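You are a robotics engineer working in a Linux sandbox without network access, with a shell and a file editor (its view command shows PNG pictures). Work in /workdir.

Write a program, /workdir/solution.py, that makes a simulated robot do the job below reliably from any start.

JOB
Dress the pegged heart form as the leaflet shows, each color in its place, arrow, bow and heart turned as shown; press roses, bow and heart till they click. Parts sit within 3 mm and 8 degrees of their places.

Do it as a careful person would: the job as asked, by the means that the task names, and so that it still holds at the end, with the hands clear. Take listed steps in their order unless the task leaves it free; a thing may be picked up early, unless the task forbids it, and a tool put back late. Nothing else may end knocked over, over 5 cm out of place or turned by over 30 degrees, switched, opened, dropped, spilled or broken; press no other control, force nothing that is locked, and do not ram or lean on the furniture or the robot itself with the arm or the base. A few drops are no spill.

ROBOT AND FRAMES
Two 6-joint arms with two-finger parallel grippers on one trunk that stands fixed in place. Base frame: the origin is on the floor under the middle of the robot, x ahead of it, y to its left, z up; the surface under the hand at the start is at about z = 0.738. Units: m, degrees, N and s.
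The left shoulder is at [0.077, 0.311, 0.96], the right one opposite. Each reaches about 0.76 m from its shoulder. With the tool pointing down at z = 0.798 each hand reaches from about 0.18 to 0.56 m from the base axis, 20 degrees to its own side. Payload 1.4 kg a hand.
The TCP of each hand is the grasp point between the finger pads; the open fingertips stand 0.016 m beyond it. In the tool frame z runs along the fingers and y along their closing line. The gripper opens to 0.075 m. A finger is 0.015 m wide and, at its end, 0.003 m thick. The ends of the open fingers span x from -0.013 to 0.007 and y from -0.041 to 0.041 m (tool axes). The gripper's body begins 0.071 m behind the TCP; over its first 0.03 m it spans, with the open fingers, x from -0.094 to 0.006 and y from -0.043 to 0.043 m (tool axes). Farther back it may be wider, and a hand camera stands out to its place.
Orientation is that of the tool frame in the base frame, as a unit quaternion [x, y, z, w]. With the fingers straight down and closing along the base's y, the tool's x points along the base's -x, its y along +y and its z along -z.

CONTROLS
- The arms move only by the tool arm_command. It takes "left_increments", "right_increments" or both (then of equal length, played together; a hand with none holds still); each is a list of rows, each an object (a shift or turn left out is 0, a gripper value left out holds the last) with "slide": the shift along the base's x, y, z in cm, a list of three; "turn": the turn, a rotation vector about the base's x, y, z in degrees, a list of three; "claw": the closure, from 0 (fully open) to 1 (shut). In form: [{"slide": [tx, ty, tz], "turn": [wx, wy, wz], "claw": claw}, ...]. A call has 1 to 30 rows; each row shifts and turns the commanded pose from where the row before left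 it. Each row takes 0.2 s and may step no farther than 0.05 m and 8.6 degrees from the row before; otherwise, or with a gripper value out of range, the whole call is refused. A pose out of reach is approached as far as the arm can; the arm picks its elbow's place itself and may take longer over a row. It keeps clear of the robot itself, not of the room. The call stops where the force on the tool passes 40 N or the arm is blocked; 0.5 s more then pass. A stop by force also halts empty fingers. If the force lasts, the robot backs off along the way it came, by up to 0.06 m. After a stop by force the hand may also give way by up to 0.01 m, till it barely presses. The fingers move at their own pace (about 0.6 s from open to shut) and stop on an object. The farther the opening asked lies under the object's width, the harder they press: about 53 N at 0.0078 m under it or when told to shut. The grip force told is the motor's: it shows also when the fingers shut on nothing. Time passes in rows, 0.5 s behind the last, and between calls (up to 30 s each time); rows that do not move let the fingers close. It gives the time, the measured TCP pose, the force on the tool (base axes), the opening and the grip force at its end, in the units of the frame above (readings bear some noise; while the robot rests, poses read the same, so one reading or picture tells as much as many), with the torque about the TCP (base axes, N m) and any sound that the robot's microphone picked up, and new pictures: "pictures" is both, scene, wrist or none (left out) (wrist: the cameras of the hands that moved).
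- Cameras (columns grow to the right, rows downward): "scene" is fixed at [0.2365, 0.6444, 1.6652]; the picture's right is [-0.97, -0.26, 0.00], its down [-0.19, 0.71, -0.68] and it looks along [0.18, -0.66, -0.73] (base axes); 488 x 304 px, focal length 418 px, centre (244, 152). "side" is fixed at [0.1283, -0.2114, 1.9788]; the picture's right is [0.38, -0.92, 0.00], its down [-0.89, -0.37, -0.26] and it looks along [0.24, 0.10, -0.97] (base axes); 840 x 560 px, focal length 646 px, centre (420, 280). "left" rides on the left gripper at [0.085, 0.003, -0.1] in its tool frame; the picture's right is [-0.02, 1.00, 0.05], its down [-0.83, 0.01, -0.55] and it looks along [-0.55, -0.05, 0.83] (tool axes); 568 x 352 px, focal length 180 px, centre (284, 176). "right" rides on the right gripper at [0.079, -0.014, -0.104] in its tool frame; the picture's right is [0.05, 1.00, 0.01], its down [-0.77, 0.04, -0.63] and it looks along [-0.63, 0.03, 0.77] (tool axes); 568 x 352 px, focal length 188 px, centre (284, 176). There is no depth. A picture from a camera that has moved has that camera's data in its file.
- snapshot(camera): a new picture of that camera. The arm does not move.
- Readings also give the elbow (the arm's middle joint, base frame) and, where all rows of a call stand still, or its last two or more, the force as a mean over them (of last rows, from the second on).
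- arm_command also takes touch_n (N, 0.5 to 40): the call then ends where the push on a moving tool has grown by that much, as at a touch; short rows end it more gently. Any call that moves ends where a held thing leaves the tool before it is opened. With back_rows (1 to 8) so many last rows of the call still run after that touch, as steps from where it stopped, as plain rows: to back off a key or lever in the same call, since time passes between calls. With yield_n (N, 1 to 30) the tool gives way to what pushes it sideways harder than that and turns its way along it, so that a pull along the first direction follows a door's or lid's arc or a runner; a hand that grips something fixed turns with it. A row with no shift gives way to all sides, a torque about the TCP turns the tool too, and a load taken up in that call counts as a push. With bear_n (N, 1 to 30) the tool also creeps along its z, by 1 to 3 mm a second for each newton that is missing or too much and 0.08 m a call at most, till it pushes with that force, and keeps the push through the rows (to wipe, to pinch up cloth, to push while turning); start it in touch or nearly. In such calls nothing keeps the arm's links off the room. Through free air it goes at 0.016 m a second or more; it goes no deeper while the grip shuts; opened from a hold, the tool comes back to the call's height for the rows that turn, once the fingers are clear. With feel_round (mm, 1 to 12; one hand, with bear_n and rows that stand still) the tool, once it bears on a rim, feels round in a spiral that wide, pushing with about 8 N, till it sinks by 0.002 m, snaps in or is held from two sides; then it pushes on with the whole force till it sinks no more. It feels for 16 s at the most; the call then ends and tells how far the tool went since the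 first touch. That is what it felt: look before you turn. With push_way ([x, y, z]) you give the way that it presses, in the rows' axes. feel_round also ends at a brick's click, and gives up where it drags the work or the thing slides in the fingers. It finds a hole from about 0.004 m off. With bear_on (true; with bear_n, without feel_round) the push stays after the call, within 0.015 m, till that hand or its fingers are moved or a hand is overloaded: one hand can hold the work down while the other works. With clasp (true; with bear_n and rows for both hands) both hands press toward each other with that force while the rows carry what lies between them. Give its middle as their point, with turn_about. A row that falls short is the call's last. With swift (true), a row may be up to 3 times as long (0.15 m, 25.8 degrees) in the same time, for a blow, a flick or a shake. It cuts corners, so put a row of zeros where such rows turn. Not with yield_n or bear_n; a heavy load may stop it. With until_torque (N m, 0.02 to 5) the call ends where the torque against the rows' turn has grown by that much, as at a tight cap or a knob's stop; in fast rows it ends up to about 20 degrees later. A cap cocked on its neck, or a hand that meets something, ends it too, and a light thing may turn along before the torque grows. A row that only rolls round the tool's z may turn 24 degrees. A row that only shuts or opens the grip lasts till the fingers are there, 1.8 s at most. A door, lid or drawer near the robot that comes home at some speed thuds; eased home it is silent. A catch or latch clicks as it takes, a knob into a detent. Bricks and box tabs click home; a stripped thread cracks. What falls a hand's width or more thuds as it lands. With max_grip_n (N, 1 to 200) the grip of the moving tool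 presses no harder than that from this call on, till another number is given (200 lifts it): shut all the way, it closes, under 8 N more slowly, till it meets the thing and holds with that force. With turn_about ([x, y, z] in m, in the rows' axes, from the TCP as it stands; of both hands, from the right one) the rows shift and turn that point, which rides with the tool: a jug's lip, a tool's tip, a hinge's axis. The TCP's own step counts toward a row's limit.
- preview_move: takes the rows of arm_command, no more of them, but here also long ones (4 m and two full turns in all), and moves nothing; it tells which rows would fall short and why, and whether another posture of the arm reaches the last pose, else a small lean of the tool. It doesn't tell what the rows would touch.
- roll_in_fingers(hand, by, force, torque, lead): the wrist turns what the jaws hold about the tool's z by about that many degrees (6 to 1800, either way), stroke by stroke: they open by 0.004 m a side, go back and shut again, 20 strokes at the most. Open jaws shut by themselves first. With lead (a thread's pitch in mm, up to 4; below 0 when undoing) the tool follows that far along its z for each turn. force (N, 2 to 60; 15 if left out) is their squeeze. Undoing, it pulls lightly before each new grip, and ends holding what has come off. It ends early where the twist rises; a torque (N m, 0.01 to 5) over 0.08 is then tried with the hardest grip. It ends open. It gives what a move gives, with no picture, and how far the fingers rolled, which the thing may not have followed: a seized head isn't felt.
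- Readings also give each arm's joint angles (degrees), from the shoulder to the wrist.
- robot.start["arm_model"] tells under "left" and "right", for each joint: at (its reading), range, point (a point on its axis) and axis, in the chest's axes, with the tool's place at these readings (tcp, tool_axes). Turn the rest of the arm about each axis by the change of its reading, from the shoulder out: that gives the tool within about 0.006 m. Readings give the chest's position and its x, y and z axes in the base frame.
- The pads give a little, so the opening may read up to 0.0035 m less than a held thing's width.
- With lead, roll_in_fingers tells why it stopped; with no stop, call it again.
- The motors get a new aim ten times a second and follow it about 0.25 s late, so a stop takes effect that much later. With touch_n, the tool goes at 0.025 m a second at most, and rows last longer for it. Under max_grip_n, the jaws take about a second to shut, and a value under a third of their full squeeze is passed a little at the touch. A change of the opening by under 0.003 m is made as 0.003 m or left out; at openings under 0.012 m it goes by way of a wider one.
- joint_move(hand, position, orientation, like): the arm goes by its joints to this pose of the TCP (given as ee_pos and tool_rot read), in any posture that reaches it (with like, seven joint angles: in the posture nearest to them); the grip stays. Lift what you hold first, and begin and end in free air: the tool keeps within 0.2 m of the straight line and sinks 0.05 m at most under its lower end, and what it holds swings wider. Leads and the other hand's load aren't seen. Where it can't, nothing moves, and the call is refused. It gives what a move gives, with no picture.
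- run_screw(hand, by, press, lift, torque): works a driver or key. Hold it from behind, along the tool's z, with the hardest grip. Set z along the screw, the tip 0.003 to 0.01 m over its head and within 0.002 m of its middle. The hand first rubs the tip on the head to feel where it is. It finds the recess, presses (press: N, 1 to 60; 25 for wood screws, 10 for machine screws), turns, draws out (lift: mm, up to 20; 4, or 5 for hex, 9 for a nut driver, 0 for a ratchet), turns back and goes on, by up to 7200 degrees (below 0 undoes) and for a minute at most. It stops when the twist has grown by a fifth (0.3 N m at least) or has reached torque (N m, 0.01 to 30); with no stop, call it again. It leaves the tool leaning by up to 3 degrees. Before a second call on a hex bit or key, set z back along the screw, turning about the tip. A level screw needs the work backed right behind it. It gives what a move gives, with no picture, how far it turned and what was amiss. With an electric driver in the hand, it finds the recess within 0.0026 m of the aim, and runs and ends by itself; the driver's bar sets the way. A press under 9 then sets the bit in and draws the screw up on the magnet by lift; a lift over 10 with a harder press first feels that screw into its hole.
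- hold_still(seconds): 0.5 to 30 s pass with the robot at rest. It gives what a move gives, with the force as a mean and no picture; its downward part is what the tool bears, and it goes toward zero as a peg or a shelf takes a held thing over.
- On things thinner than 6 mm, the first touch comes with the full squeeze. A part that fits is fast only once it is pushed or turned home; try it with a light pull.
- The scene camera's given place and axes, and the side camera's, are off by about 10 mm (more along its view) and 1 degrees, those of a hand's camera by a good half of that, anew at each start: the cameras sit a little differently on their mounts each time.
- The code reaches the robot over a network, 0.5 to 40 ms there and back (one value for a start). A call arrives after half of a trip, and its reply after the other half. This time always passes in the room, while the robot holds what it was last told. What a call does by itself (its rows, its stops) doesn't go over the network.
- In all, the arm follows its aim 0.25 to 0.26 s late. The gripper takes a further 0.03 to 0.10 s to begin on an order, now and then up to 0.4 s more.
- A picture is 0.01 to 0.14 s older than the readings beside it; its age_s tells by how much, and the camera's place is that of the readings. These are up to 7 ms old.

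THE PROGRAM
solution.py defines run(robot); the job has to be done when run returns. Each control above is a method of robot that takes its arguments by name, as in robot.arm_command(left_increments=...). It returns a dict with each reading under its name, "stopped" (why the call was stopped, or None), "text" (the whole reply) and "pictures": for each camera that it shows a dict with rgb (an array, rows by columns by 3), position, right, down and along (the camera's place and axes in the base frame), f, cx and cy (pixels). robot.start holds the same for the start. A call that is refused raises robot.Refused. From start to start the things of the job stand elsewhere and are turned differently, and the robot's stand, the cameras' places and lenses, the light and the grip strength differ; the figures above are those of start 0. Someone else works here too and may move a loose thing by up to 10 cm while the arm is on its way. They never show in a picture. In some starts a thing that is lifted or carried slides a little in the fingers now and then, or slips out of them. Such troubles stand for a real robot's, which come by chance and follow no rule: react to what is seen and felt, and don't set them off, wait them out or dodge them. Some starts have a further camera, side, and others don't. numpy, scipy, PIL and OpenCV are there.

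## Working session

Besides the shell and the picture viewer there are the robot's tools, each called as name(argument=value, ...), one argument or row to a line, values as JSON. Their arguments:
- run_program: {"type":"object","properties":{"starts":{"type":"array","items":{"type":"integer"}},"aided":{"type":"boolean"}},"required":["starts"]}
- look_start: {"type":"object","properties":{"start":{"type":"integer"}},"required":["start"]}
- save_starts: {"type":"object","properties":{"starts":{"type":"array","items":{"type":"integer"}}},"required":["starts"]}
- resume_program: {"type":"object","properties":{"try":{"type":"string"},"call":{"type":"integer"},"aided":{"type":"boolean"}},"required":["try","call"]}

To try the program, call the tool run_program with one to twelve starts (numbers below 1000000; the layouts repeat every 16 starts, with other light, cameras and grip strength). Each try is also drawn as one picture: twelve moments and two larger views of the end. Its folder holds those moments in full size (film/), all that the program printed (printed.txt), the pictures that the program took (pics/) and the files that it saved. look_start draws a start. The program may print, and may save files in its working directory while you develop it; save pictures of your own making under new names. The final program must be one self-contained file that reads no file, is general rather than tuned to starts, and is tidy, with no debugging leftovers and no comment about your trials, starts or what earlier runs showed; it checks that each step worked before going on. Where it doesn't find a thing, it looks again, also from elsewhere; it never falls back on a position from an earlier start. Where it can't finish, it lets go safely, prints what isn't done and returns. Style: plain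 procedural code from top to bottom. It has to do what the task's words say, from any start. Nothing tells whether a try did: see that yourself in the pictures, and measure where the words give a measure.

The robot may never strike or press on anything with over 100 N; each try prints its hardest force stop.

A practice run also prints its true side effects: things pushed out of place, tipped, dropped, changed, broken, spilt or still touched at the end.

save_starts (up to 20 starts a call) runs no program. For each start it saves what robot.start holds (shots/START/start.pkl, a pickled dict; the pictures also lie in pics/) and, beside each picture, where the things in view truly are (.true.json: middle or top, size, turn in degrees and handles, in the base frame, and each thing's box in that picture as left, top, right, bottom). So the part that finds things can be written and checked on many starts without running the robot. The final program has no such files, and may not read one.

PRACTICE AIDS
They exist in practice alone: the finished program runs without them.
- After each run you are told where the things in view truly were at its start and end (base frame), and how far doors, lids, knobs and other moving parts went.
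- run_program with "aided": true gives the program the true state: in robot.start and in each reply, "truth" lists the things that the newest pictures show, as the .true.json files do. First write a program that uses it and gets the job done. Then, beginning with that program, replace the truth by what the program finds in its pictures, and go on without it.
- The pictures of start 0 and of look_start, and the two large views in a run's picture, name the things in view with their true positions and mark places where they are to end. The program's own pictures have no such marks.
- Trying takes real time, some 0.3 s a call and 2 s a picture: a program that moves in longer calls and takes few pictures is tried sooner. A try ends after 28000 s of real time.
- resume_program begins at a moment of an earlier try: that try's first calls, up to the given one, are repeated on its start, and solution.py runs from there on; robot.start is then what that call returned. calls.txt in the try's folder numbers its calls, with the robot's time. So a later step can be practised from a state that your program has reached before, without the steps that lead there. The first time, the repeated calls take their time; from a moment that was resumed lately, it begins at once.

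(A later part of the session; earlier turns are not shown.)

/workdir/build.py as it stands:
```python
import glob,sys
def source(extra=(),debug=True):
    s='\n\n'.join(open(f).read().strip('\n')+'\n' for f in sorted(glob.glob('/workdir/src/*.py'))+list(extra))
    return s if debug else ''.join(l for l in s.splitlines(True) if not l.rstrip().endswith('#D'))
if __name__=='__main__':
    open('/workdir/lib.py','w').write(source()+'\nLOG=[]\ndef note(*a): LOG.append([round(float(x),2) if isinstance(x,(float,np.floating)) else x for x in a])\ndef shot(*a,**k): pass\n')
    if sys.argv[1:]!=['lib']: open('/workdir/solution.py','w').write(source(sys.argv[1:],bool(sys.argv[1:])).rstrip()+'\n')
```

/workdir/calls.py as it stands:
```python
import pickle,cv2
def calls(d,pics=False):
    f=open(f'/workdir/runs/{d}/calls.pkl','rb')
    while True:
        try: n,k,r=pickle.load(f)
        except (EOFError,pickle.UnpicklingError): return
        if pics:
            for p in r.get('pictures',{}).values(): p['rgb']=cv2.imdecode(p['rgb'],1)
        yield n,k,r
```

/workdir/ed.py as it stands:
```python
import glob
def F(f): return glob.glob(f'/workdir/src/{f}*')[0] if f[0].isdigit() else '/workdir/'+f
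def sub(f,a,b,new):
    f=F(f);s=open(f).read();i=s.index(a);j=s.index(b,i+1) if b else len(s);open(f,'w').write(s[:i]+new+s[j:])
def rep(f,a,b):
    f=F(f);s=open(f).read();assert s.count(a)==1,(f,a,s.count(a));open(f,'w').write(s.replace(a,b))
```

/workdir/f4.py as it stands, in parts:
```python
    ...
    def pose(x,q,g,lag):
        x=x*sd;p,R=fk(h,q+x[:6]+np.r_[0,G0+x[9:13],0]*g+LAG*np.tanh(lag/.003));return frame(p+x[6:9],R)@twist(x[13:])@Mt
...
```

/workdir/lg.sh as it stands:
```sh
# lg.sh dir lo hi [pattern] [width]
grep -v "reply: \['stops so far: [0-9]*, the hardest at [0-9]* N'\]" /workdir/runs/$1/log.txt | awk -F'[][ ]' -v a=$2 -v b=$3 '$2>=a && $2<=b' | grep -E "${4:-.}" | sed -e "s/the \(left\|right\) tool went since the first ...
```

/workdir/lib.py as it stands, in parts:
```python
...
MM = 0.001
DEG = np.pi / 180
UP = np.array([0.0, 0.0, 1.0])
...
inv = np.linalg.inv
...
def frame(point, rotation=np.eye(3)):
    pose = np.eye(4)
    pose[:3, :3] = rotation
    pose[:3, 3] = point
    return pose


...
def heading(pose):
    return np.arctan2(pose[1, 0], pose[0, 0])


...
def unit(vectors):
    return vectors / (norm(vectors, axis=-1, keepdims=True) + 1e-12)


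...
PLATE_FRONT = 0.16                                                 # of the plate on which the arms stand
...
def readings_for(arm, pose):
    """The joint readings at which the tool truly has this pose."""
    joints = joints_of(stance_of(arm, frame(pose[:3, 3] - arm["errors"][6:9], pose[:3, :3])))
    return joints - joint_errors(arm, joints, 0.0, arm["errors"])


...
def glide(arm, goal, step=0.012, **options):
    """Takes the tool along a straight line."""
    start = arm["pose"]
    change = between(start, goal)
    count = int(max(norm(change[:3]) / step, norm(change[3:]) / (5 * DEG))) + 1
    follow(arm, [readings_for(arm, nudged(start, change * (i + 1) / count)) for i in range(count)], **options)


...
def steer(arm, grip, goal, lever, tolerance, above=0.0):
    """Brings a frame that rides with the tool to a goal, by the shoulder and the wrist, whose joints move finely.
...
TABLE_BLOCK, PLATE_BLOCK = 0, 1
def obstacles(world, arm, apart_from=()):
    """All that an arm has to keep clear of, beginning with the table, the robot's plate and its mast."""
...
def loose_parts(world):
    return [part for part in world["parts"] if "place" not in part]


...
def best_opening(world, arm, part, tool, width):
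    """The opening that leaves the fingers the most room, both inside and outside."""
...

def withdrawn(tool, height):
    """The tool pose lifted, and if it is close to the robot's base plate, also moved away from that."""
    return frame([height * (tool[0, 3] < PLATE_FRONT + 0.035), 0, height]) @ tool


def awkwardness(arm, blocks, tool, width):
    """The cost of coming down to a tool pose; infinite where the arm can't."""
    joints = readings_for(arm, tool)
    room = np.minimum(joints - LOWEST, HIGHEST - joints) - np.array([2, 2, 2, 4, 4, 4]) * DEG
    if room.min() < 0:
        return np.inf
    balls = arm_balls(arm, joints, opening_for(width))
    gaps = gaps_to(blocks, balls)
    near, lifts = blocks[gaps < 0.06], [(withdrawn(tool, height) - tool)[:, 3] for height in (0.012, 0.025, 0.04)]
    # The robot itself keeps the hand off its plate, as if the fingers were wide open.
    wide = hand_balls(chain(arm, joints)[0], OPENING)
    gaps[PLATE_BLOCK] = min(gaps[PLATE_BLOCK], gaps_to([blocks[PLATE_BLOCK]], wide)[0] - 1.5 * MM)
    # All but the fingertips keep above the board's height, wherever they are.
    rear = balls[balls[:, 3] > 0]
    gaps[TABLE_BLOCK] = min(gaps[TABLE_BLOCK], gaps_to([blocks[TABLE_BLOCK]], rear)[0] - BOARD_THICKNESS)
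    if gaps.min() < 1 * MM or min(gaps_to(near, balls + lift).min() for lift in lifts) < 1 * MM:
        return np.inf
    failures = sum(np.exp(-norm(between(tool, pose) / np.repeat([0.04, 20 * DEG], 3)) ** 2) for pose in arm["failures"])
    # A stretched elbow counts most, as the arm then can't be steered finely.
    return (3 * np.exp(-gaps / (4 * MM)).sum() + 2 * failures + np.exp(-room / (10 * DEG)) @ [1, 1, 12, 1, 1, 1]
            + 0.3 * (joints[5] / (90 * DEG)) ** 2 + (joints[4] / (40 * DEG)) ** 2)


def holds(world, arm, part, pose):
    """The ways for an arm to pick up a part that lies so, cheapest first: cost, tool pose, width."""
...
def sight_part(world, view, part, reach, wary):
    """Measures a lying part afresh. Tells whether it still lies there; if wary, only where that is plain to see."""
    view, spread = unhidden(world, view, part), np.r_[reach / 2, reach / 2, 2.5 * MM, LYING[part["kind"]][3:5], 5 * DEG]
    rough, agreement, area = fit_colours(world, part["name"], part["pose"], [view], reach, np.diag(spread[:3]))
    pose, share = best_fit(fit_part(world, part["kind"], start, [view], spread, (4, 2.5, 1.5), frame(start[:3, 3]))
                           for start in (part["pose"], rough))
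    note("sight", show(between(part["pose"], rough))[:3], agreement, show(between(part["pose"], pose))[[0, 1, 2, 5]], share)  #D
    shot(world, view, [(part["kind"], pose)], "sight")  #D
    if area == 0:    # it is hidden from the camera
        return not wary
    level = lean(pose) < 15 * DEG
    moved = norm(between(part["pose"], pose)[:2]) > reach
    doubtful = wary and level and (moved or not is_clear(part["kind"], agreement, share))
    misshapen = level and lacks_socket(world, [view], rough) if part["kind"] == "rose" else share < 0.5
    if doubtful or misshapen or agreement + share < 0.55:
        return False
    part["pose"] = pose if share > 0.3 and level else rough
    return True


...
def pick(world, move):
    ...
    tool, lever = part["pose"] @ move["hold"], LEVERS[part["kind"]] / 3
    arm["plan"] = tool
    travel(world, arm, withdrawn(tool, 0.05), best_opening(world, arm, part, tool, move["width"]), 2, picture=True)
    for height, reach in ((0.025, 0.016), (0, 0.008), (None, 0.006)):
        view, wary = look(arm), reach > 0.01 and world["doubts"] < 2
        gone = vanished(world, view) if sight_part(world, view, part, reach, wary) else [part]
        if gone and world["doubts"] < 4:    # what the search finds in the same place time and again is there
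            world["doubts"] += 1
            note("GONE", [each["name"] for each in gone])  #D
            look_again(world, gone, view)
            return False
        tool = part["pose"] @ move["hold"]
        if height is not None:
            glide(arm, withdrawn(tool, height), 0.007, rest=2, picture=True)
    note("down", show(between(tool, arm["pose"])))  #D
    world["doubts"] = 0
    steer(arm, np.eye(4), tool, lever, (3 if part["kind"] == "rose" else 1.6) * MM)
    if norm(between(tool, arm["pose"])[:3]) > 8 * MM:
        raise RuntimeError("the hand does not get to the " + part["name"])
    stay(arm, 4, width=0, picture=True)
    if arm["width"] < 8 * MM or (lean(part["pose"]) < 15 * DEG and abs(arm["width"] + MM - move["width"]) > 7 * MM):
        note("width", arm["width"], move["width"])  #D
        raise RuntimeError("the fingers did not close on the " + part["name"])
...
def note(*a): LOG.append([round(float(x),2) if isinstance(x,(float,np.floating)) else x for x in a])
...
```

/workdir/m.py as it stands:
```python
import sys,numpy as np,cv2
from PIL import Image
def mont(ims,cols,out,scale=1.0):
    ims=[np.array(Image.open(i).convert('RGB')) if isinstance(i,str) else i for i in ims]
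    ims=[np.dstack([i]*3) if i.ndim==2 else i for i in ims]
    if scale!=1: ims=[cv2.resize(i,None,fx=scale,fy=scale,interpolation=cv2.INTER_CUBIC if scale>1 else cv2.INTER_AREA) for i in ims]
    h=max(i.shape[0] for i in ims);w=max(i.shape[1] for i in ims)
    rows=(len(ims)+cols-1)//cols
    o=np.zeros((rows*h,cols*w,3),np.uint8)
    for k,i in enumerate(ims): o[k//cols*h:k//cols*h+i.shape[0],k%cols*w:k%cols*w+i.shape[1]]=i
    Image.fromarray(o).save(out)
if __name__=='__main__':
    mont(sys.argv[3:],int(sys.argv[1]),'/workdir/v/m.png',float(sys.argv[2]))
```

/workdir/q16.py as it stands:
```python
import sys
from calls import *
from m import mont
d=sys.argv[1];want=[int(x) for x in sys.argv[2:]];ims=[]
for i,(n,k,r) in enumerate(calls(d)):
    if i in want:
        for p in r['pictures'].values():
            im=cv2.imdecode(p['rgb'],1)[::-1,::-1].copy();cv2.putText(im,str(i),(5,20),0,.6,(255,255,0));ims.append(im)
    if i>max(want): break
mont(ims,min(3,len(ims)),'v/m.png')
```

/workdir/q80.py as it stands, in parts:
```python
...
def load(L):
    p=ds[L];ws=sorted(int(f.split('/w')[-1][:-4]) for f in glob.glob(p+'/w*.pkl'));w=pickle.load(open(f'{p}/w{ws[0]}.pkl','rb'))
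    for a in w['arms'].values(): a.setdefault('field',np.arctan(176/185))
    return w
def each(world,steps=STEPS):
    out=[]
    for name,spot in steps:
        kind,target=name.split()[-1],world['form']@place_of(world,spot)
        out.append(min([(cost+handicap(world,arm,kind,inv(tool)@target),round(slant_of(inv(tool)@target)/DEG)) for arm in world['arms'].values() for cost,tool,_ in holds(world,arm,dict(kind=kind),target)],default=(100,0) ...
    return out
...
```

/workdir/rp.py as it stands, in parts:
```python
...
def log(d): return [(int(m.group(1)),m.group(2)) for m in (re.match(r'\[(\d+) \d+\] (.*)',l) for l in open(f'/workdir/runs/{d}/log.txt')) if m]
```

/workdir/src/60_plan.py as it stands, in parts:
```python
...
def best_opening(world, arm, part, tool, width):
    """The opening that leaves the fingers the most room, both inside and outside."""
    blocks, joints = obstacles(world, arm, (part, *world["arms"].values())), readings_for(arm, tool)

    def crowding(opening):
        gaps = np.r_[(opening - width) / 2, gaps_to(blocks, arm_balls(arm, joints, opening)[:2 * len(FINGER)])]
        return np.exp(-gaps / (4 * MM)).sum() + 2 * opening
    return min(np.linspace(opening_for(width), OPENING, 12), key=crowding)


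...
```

```bash
cd /workdir && rm -f v/m.png && python3 q16.py 034_start1610 392 393 394 412 && python3 q62.py 034_start1610 392 396 | cut -c1-200; cat q62.py
```

```text
392 right [0.2251, -0.0344, 0.8218] [-0.6, -0.8, -0.6] 
    blk101 at [ 0.327 -0.102  0.793] gap 34 ball88 tool [-93. -51. -55.] r4 w [ 0.343 -0.055  0.823]
    blk1 at [ 0.   -0.    0.83] gap 35 ball10 tool [ 9. 32. 17.] r0 w [ 0.201 -0.008  0.812]
    blk97 at [ 0.173 -0.032  0.772] gap 35 ball0 tool [ 9. 29. 17.] r0 w [ 0.202 -0.011  0.812]
    blk100 at [ 0.327 -0.102  0.791] gap 36 ball88 tool [-93. -51. -55.] r4 w [ 0.343 -0.055  0.823]
393 right [0.2035, -0.0381, 0.7958] [-0.8, -0.3, -0.9] 
    blk97 at [ 0.173 -0.032  0.772] gap 5 ball0 tool [ 9. 29. 16.] r0 w [ 0.181 -0.014  0.786]
    blk98 at [ 0.173 -0.032  0.773] gap 6 ball40 tool [ 1. 32. 16.] r0 w [ 0.187 -0.009  0.782]
    blk96 at [ 0.173 -0.032  0.765] gap 8 ball0 tool [ 9. 29. 16.] r0 w [ 0.181 -0.014  0.786]
    blk1 at [ 0.   -0.    0.83] gap 14 ball10 tool [ 9. 32. 16.] r0 w [ 0.18  -0.011  0.786]
394 right [0.176, -0.0339, 0.7769] [-1.0, 0.0, -0.2] 
    blk1 at [ 0.   -0.    0.83] gap -1 ball13 tool [ 9. 35. -8.] r0 w [ 0.164 -0.001  0.789]
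    blk98 at [ 0.173 -0.032  0.773] gap 6 ball2 tool [ 9. 29. -0.] r0 w [ 0.162 -0.007  0.782]
    blk97 at [ 0.173 -0.032  0.772] gap 9 ball2 tool [ 9. 29. -0.] r0 w [ 0.162 -0.007  0.782]
    blk96 at [ 0.173 -0.032  0.765] gap 15 ball20 tool [-7. 29. 16.] r0 w [ 0.167 -0.006  0.76 ]
395 right [0.176, -0.0339, 0.777] [-0.1, 0.2, 0.0] 
    blk1 at [ 0.   -0.    0.83] gap -1 ball13 tool [ 8. 34. -8.] r0 w [ 0.165 -0.002  0.789]
    blk98 at [ 0.173 -0.032  0.773] gap 5 ball2 tool [ 8. 29. -0.] r0 w [ 0.162 -0.008  0.782]
    blk97 at [ 0.173 -0.032  0.772] gap 9 ball2 tool [ 8. 29. -0.] r0 w [ 0.162 -0.008  0.782]
    blk96 at [ 0.173 -0.032  0.765] gap 14 ball20 tool [-8. 29. 16.] r0 w [ 0.168 -0.006  0.76 ]
396 right [0.1782, -0.0313, 0.8582] [-0.3, -0.8, -1.3] 
    blk1 at [ 0.   -0.    0.83] gap -9 ball10 tool [ 8. 31. 15.] r0 w [ 0.157 -0.004  0.849]
    blk96 at [ 0.173 -0.032  0.765] gap 59 ball70 tool [ -8. -28.  15.] r0 w [ 0.184 -0.059  0.84 ]
    blk97 at [ 0.173 -0.032  0.772] gap 60 ball70 tool [ -8. -28.  15.] r0 w [ 0.184 -0.059  0.84 ]
    blk98 at [ 0.173 -0.032  0.773] gap 62 ball70 tool [ -8. -28.  15.] r0 w [ 0.184 -0.059  0.84 ]
from rp import *
np.set_printoptions(precision=4,suppress=True)
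d,lo,hi=sys.argv[1],int(sys.argv[2]),int(sys.argv[3])
for i,w,k,r,v in replay(d,lo,hi,only=()):
    h=k.get('hand') or ('left' if 'left_increments' in k else 'right')
    a=w['arms'][h];B=obstacles(w,a);balls=arm_balls(a,a['joints'],a['width'])
    g=gaps_to(B,balls);o=np.argsort(g)[:4]
    s=''
    for b in o:
        gs=np.array([gaps_to([B[b]],balls[[j]])[0] for j in range(len(balls))]);j=gs.argmin()
        c=inv(np.vstack([B[b][:12].reshape(3,4),[0,0,0,1]]))[:3,3]
        s+=f"\n    blk{b} at {np.round(c,3)} gap {g[b]/MM:.0f} ball{j} tool {np.round(carry(inv(a['pose']),balls[j,:3])/MM)} r{balls[j,3]/MM:.0f} w {np.round(balls[j,:3],3)}"
    print(i,h,np.round(a['pose'][:3,3],4).tolist(),r[h+'_ft_force'],s)
```

View /workdir/v/m.png

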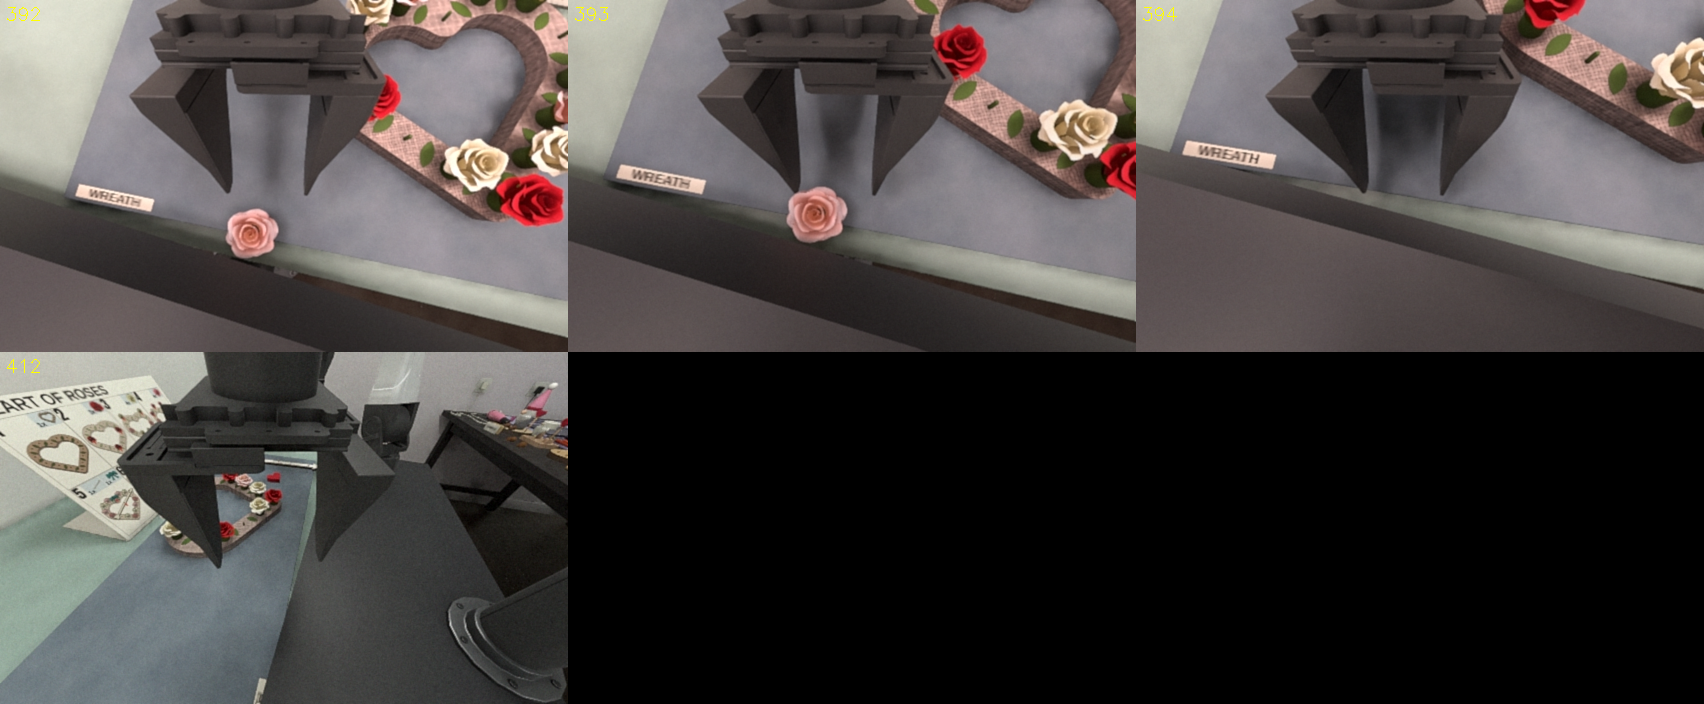

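```bash
cd /workdir && ./lg.sh 034_start2010 240 290 "" 200 | grep -v "dab" | head -30; ./lg.sh 034_start2010 240 290 "dab" 200 | head -20;  ./lg.sh 034_start2010 408 435 "" 200 | head -24; rm -f v/m.png
```

```text
[240 487] mounted cream rose 1 [0.] 0.903
[240 487] ===== pink rose [26.08 0.49] R tilt20>20 roll19>76 =1.4
[244 503] sight [5.44 2.79 0.35] 0.9434 [ 4.59 -0.49 4.11 1.3 ] 0.5816
[245 505] sight [-2.1 0.69 0.08] 0.9842 [-2.6 1.19 0.57 1.06] 0.6058
[246 507] sight [ 0.28 -0.87 -0.81] 1.028 [ 0.5 2.42 -2.29 -0. ] 0.5856
[246 507] down [-1.29 -4.82 1.71 -0.75 0.16 0.09]
[247 508] steered 1 [0. 0.94 0. 0.01 0.55 0. ]
[248 510] grip [-1.21 -2.1 -0.81] 1.0674 [ 0.46 -1.48 -1.06 0. -0.02 0. ] 0.5862 slide 2.1506 0.0414 
[251 516] grip [-0.49 -0.39 -0.3 ] 0.9417 [-0.58 -0.14 0.76 -0. 0.05 0. ] 0.4943 slide 0.2747 0.0414 
[251 516] form [-0.32 2.59 0.33 -0.3 -0.21 0.17] 0.8438
[252 518] grip [-0.48 0.17 -0.29] 0.6998 [ 0.44 -0.35 -0.35 0. -0.03 -0. ] 0.5294 slide 0.4934 0.0414 
[252 518] form [ 0.47 -2.23 0.75 -0.31 -0.19 -0.16] 0.8131
[252 518] before [-1.12 -0.71 7.16 -0.24 0.35 -0.1 ]
[254 521] steered 2 [0. 0.48 0. 0.4 0.08 0. ]
[256 525] pressed 12 [-0.9 -0.3 10. ] 0.7526 False
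[273 559] lowered [0.32 0.02 0.26] 0.0017 [-2. -0.1 5.6]
[274 577] reply: [' [0.0015, 0.0, -0.0001]']
[274 577] felt [ 1.63 -1.53 -0.8 ] 0
[276 578] grip [-0.09 -1.08 -0.09] 0.6259 [-1.53 -0.57 2.42 -0. 0.11 0. ] 0.3023 slide 1.2425 0.0414 
[276 578] form [-0.42 0.19 -1.19 -0.27 -0.03 -0.07] 0.7853
[276 578] LOWERED 0 [ 0.94 0.55 6.56 -0.07 1.89 -0.05] [-0.1 0. 3.9]
[277 580] grip [-0.18 0.48 -0.1 ] 0.6831 [ 0.98 -0.47 -0.24 -0. 0. 0. ] 0.3882 slide 0.9342 0.0414 
[277 580] MISHAP the pink rose sits askew in the fingers
[280 586] grip [-0.53 -0.59 -0.34] 1.0076 [ 1.02 -0.34 -0.39 -0. 0. 0. ] 0.5349 slide 0.7359 0.0414 
[283 592] set down [-1.87 -2.51 0.41 -0.47 0.58 0. ] [-1.4 -1.8 3.1]
[285 595] sight [-1.23 -3.23 -0.29] 0.906 [-2.05 -5.21 2.34 -0.52] 0.5941
[255 523] dab [ 0.01 -0.7 ] [-1.58 0.05 -3.72] 3.9
[258 528] dab [ 0.22 -0.9 ] [ 1.11 0.49 -3.83] 3.2
[259 530] dab [ 0.02 -1.3 ] [ 0.79 -0.26 -4.01] 4.7
[260 532] dab [-0.17 -1.7 ] [ 1.08 -1.59 -4.14] 4.6
[261 534] dab [-0.57 -1.71] [ 0.6 -1.71 -4.2 ] 4.7
[262 536] dab [-0.77 -1.71] [-0.27 -1.92 -4.23] 5.3
[263 538] dab [-0.22 1.3 ] [-0.42 -1.38 -4.19] 5.3
[264 541] dab [-0.22 1.3 ] [-1.33 1.18 -4.16] 5.5
[265 543] dab [0.17 1.7 ] [-1.42 1.93 -4.29] 5.5
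[266 545] dab [0.37 1.71] [-1.31 1.96 -4.21] 5.8
[267 547] dab [ 0.06 -3.5 ] [-0.16 -2.61 -4.54] 4.8
[268 549] dab [0.57 1.71] [ 0.23 -1.58 -4.45] 5.8
[269 551] dab [0.57 1.71] [ 2.47 2.53 -4.09] 5.6
[270 553] dab [0.37 1.71] [ 2.47 2.53 -4.09] 5.6
[271 556] dab [0.37 1.51] [-0.74 1.77 -4.2 ] 5.0
[272 558] dab [ 0.28 -4.1 ] [-1.08 1.22 -4.28] 4.9
[409 868] grip [-0.21 -0.01 -0.04] 0.9697 [-0.71 -0.31 -0.47 -0. 0.01 -0. ] 0.7719 slide 1.0879 0.0414 
[412 873] set down [-3.15 1.32 2.62 0.57 0.55 -0.27] [-1.4 1.2 1.1]
[414 877] sight [-3.47 1.75 -0.1 ] 0.9874 [-3.78 1.7 1.01 0.17] 0.7973
[414 877] ===== pink rose [29.86 9.53] R tilt20>20 roll2>-21 =1.0
[418 890] sight [7.91 4.24 0.64] 0.9962 [ 6.4 1.53 4.73 -1.08] 0.4948
[419 892] sight [-1.45 1.23 0.14] 1.0212 [-1.77 1.08 1.28 -0.81] 0.6095
[420 894] sight [-0.6 -0.03 -0.34] 0.9985 [-0.34 0.11 -0.12 0.19] 0.5217
[420 894] down [-1.94 -0.9 -2.31 -0.26 0.52 0.03]
[420 894] steered 0 [0. 0.77 0. 0.31 0.41 0. ]
[421 896] grip [-0.7 1.45 -0.44] 0.932 [-0.13 1.66 -0.66 0. 0.1 0. ] 0.6 slide 2.3735 0.0407 
[424 903] grip [-0.77 -0.47 -0.49] 0.6463 [ 0.84 0.04 -0.51 -0. -0.02 -0. ] 0.381 slide 0.2464 0.0407 
[424 903] MISHAP the pink rose sits askew in the fingers
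[427 910] grip [-0.16 0.15 -0.1 ] 0.9795 [ 0.61 -0.04 -0.51 0. 0.08 -0. ] 0.6235 slide 0.0899 0.0407 
[430 916] set down [-1.21 -1.93 -1.06 -0.35 0.25 -0.05] [-1.5 -1.1 4.4]
[432 919] sight [-2.36 -3.9 -0.41] 0.9601 [-2.53 -3.98 0.85 -1.01] 0.505
```

```bash
cd /workdir && cat > q86.py <<'E'
import glob,re,numpy as np
rows=[]
for d in sorted(glob.glob('runs/029*')+glob.glob('runs/03*')):
    L=open(d+'/log.txt').read().split('\n');cur=None;buf=[];ok=False;mis=''
    for l in L+['=====']:
        if '=====' in l:
            rows+=[(d[5:],cur,ok,mis,*b) for b in buf];buf=[];ok=False;mis=''
            cur=l.split('=====')[1].split('[')[0].strip()
        elif '] grip' in l:
            m=re.match(r'\[(\d+) \d+\] grip \[.*?\] (\S+) \[.*?\] (\S+) slide (\S+) (\S+)',l)
            if m and not mis: buf.append((int(m[1]),len(buf),float(m[2]),float(m[3]),float(m[4]),float(m[5])))
        elif '] mounted' in l and not mis: ok=True
        elif 'MISHAP' in l and not mis: mis=l.split('MISHAP')[1][:40]
R=[r for r in rows if 'rose' in r[1] and 'relay' not in r[1]]
v=np.array([r[6]+2*r[7] for r in R]);print(len(v),np.percentile(v,[0.1,1,5,50]))
for i in np.argsort(v)[:28]: print(round(v[i],2),R[i])
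for k in ('bow','heart','arrow'):
    R=[r for r in rows if r[1]==k];v=np.array([r[7] for r in R]);print(k,len(v),np.percentile(v,[1,5,50]),np.percentile([r[6]+r[7] for r in R],[1,5,50]))
E
python3 q86.py
```

```text
2111 [0.654792 1.38909  1.7709   2.4693  ]
0.35 ('030_start324', 'red rose', True, '', 141, 0, 0.0743, 0.1395, 1.4364, 0.0408)
0.36 ('032_start324', 'red rose', True, '', 163, 0, 0.086, 0.1395, 3.6711, 0.0408)
0.65 ('031_start1606', 'red rose', True, '', 118, 0, 0.2951, 0.1778, 2.7405, 0.0451)
0.69 ('033_start2022', 'red rose', True, '', 113, 0, 0.1931, 0.2474, 1.5021, 0.0451)
0.7 ('033_start2006', 'red rose', True, '', 114, 0, 0.1883, 0.2547, 0.9532, 0.0451)
0.7 ('032_start2004', 'red rose', True, '', 135, 0, 0.1125, 0.2927, 3.2773, 0.041)
0.87 ('029_start164', 'red rose', True, '', 135, 0, 0.1285, 0.3718, 2.925, 0.0406)
1.0 ('034_start2013', 'cream rose', True, '', 306, 0, 0.737, 0.1327, 2.3241, 0.0418)
1.01 ('032_start1606', 'red rose', True, '', 118, 0, 0.3498, 0.3297, 4.148, 0.0453)
1.02 ('034_start3014', 'red rose', True, '', 115, 0, 0.2064, 0.4074, 2.784, 0.0451)
1.03 ('033_start2013', 'cream rose', True, '', 342, 0, 0.7467, 0.1429, 0.5622, 0.0418)
1.06 ('029_start167', 'cream rose', True, '', 208, 0, 0.7066, 0.175, 1.1009, 0.0439)
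1.09 ('034_start3016', 'cream rose', True, '', 179, 0, 0.6898, 0.1978, 2.8608, 0.0435)
1.09 ('030_start326', 'red rose', True, '', 118, 0, 0.2725, 0.41, 3.8785, 0.0449)
1.1 ('033_start1606', 'red rose', True, '', 113, 0, 0.3152, 0.3913, 5.5529, 0.0451)
1.1 ('034_start3022', 'pink rose', True, '', 260, 0, 0.724, 0.1882, 1.2639, 0.0406)
1.23 ('034_start2010', 'pink rose', False, ' the pink rose sits askew in the fingers', 276, 3, 0.6259, 0.3023, 1.2425, 0.0414)
1.25 ('031_start1608', 'cream rose', True, '', 172, 0, 0.7016, 0.2727, 1.9845, 0.043)
1.3 ('033_start2022', 'cream rose', True, '', 197, 0, 0.7701, 0.2642, 4.0751, 0.0463)
1.31 ('029_start168', 'cream rose', True, '', 185, 0, 0.6871, 0.3133, 0.7416, 0.0435)
1.37 ('031_start1607', 'cream rose', True, '', 194, 0, 0.8656, 0.2526, 2.2928, 0.0437)
1.39 ('030_start328', 'cream rose', True, '', 193, 0, 0.6828, 0.3523, 2.6717, 0.0437)
1.4 ('031_start1603', 'red rose', False, ' the red rose sits askew in the fingers', 185, 1, 0.7871, 0.3086, 1.0974, 0.0439)
1.41 ('034_start2010', 'pink rose', False, ' the pink rose sits askew in the fingers', 424, 1, 0.6463, 0.381, 0.2464, 0.0407)
1.42 ('030_start333', 'pink rose', True, '', 482, 2, 0.3651, 0.5294, 0.0685, 0.041)
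1.43 ('032_start334', 'pink rose', True, '', 315, 2, 0.4978, 0.4659, 2.1037, 0.042)
1.45 ('031_start1603', 'red rose', False, ' the red rose does not go home', 520, 0, 0.7409, 0.3537, 3.1189, 0.0428)
1.45 ('030_start328', 'cream rose', True, '', 262, 2, 0.866, 0.2921, 0.2467, 0.0442)
bow 198 [0.326325 0.37102  0.5836  ] [0.639097 0.926825 1.32715 ]
heart 191 [0.06718 0.8268  0.971  ] [0.99842 1.72695 1.8851 ]
arrow 374 [0.756915 0.84185  0.97255 ] [1.404794 1.54317  1.904   ]
```

```bash
cd /workdir && cat > e51.py <<'E'
from ed import *
sub('60','def withdrawn','def awkwardness','''def withdrawn(tool, height):
    """The tool pose lifted; close to the robot's base plate, also moved away from that, along the fingers' pads."""
    away = unit(np.cross(tool[:3, 1], UP)) * np.sign(tool[1, 1]) * (tool[0, 3] < PLATE_FRONT + 0.035)
    return frame((UP + away) * height) @ tool


''')
rep('70','''            note("GONE", [each["name"] for each in gone])  #D
''','''            note("GONE", [each["name"] for each in gone])  #D
            glide(arm, withdrawn(tool, 0.05))
''')
rep('70','''        if height is not None:
            glide(arm, withdrawn(tool, height), 0.007, rest=2, picture=True)
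''','''        if height == 0:
            note("over", (inv(withdrawn(tool, 0.025)) @ arm["pose"])[:3, 3] / MM, (arm["width"] - move["width"]) / 2 / MM)  #D
            steer(arm, np.eye(4), withdrawn(tool, 0.025), lever, (arm["width"] - move["width"]) / 5)
        if height is not None:
            glide(arm, withdrawn(tool, height), 0.007, rest=2, picture=True)
''')
rep('70','''    part["pose"] = pose if share > 0.3 and level else rough
''','''    socket_hidden = part["kind"] == "rose" and unit(view["camera"][:3, 3] - pose[:3, 3])[2] > 0.9
    part["pose"] = pose if share > 0.3 and level and not socket_hidden else rough
''')
E
python3 e51.py && cat > q87.py <<'E'
from rp import *
# lateral misses of the hand during each pick, against the spare gap
for d in sys.argv[1:]:
    L=open(f'runs/{d}/log.txt').read().split('\n')
    C=None
    for l in L:
        if '=====' in l and '[1' in l.split('=====')[1][:22]: print(d,l[:150])
E
python3 q87.py $(cd runs; ls -d 03[2-4]*)
```

```text
032_start1608 [136 285] ===== relay red rose [19.11 27.87] L tilt-10>-10 roll8>23 =4.0 [41.41 35.59] 0.0
032_start1610 [356 710] ===== relay pink rose [17.3  -3.24] L tilt-25>-25 roll50>-3 =6.5 [26.74 13.02] 0.0
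033_start1610 [338 693] ===== relay pink rose [17.29 -3.18] L tilt-20>-20 roll53>-3 =4.9 [26.66 13.06] 0.0
033_start2010 [338 696] ===== relay pink rose [17.44 -3.4 ] L tilt-20>-20 roll53>-3 =4.7 [26.67 13.21] 0.0
034_start1610 [390 806] ===== relay pink rose [17.26 -3.16] R tilt-30>-30 roll-33>34 =4.1 [27.53 -3.36] 0.0
034_start2010 [509 1065] ===== relay pink rose [17.5  -2.92] L tilt-20>-20 roll52>35 =5.0 [25.12  2.71] 0.0
034_start3016 [138 285] ===== relay red rose [18.97 27.21] L tilt-10>-10 roll10>23 =4.4 [41.29 35.56] 0.0
```

```bash
cd /workdir && python3 build.py dev.py && cat > q88.py <<'E'
from rp import *
exec(open('dev.py').read().split('def describe')[0].split('class Rec')[0])
for d,n in (('034_start1610',390),('034_start2010',509),('033_start1610',338),('032_start1610',356),('034_start3016',138),('034_start2013',572)):
    w=pickle.load(open(f'runs/{d}/w{n}.pkl','rb'))
    for a in w['arms'].values(): a.setdefault('field',np.arctan(176/185))
    p=min(loose_parts(w),key=lambda p:p['pose'][0,3])
    print(d,p['name'],p['pose'][:3,3]*100)
    for a in w['arms'].values():
        for c,T,wd in holds(w,a,p,p['pose'])[:2]:
            print('  ',a['name'],round(c,1),'yaw',round((heading(T)/DEG)%360-180),'tilt',round(np.degrees(np.arcsin(-T[2,0]))),'open',round(best_opening(w,a,p,T,wd)/MM),(withdrawn(T,.05)-T)[:3,3]*1000)
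E
python3 q88.py
```

```text
034_start1610 pink rose [17.26 -3.16 74.71]
   left 2.2 yaw 0 tilt -25 open 67 [50.  0. 50.]
   left 2.5 yaw 15 tilt -38 open 64 [48.3  12.94 50.  ]
   right 1.9 yaw 15 tilt -30 open 56 [48.3  12.94 50.  ]
   right 2.0 yaw 15 tilt -38 open 64 [48.3  12.94 50.  ]
034_start2010 pink rose [17.5  -2.92 74.8 ]
   left 3.2 yaw 0 tilt -20 open 66 [50.  0. 50.]
   left 6.1 yaw 15 tilt -30 open 54 [48.3  12.94 50.  ]
033_start1610 pink rose [17.29 -3.18 74.79]
   left 3.1 yaw 0 tilt -20 open 66 [50.  0. 50.]
   right 5.7 yaw 15 tilt -25 open 54 [48.3  12.94 50.  ]
   right 5.9 yaw -15 tilt -30 open 58 [ 48.3  -12.94  50.  ]
032_start1610 pink rose [17.3  -3.24 74.72]
   right 6.4 yaw -15 tilt -30 open 58 [ 48.3  -12.94  50.  ]
034_start3016 red rose [18.97 27.21 75.61]
   left 3.0 yaw 0 tilt -10 open 57 [50.  0. 50.]
   left 3.6 yaw 0 tilt -15 open 57 [50.  0. 50.]
034_start2013 heart [ 13.73 -57.1   74.51]
   right 0.3 yaw -44 tilt 0 open 75 [ 36.11 -34.58  50.  ]
   right 0.3 yaw -44 tilt 5 open 75 [ 36.11 -34.58  50.  ]
```

```bash
cd /workdir && cat > e52.py <<'E'
from ed import *
rep('60','''    blocks, joints = obstacles(world, arm, (part, *world["arms"].values())), readings_for(arm, tool)

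    def crowding(opening):''','''    blocks = np.delete(obstacles(world, arm, (part, *world["arms"].values())), PLATE_BLOCK, 0)
    joints = readings_for(arm, tool)

    def crowding(opening):''')
E
grep -c "PLATE_BLOCK, 0" src/60_plan.py || python3 e52.py; python3 build.py dev.py && python3 q88.py | head -12; for s in 3002 3018 3000 3024 3026 3028 3029 3031 3033 3037; do echo -n "$s:$((s%16)) "; done
```

```text
0
034_start1610 pink rose [17.26 -3.16 74.71]
   left 2.2 yaw 0 tilt -25 open 67 [50.  0. 50.]
   left 2.5 yaw 15 tilt -38 open 71 [48.3  12.94 50.  ]
   right 1.9 yaw 15 tilt -30 open 71 [48.3  12.94 50.  ]
   right 2.0 yaw 15 tilt -38 open 71 [48.3  12.94 50.  ]
034_start2010 pink rose [17.5  -2.92 74.8 ]
   left 3.2 yaw 0 tilt -20 open 66 [50.  0. 50.]
   left 6.1 yaw 15 tilt -30 open 54 [48.3  12.94 50.  ]
033_start1610 pink rose [17.29 -3.18 74.79]
   left 3.1 yaw 0 tilt -20 open 66 [50.  0. 50.]
   right 5.7 yaw 15 tilt -25 open 54 [48.3  12.94 50.  ]
   right 5.9 yaw -15 tilt -30 open 75 [ 48.3  -12.94  50.  ]
3002:10 3018:10 3000:8 3024:0 3026:2 3028:4 3029:5 3031:7 3033:9 3037:13 
```

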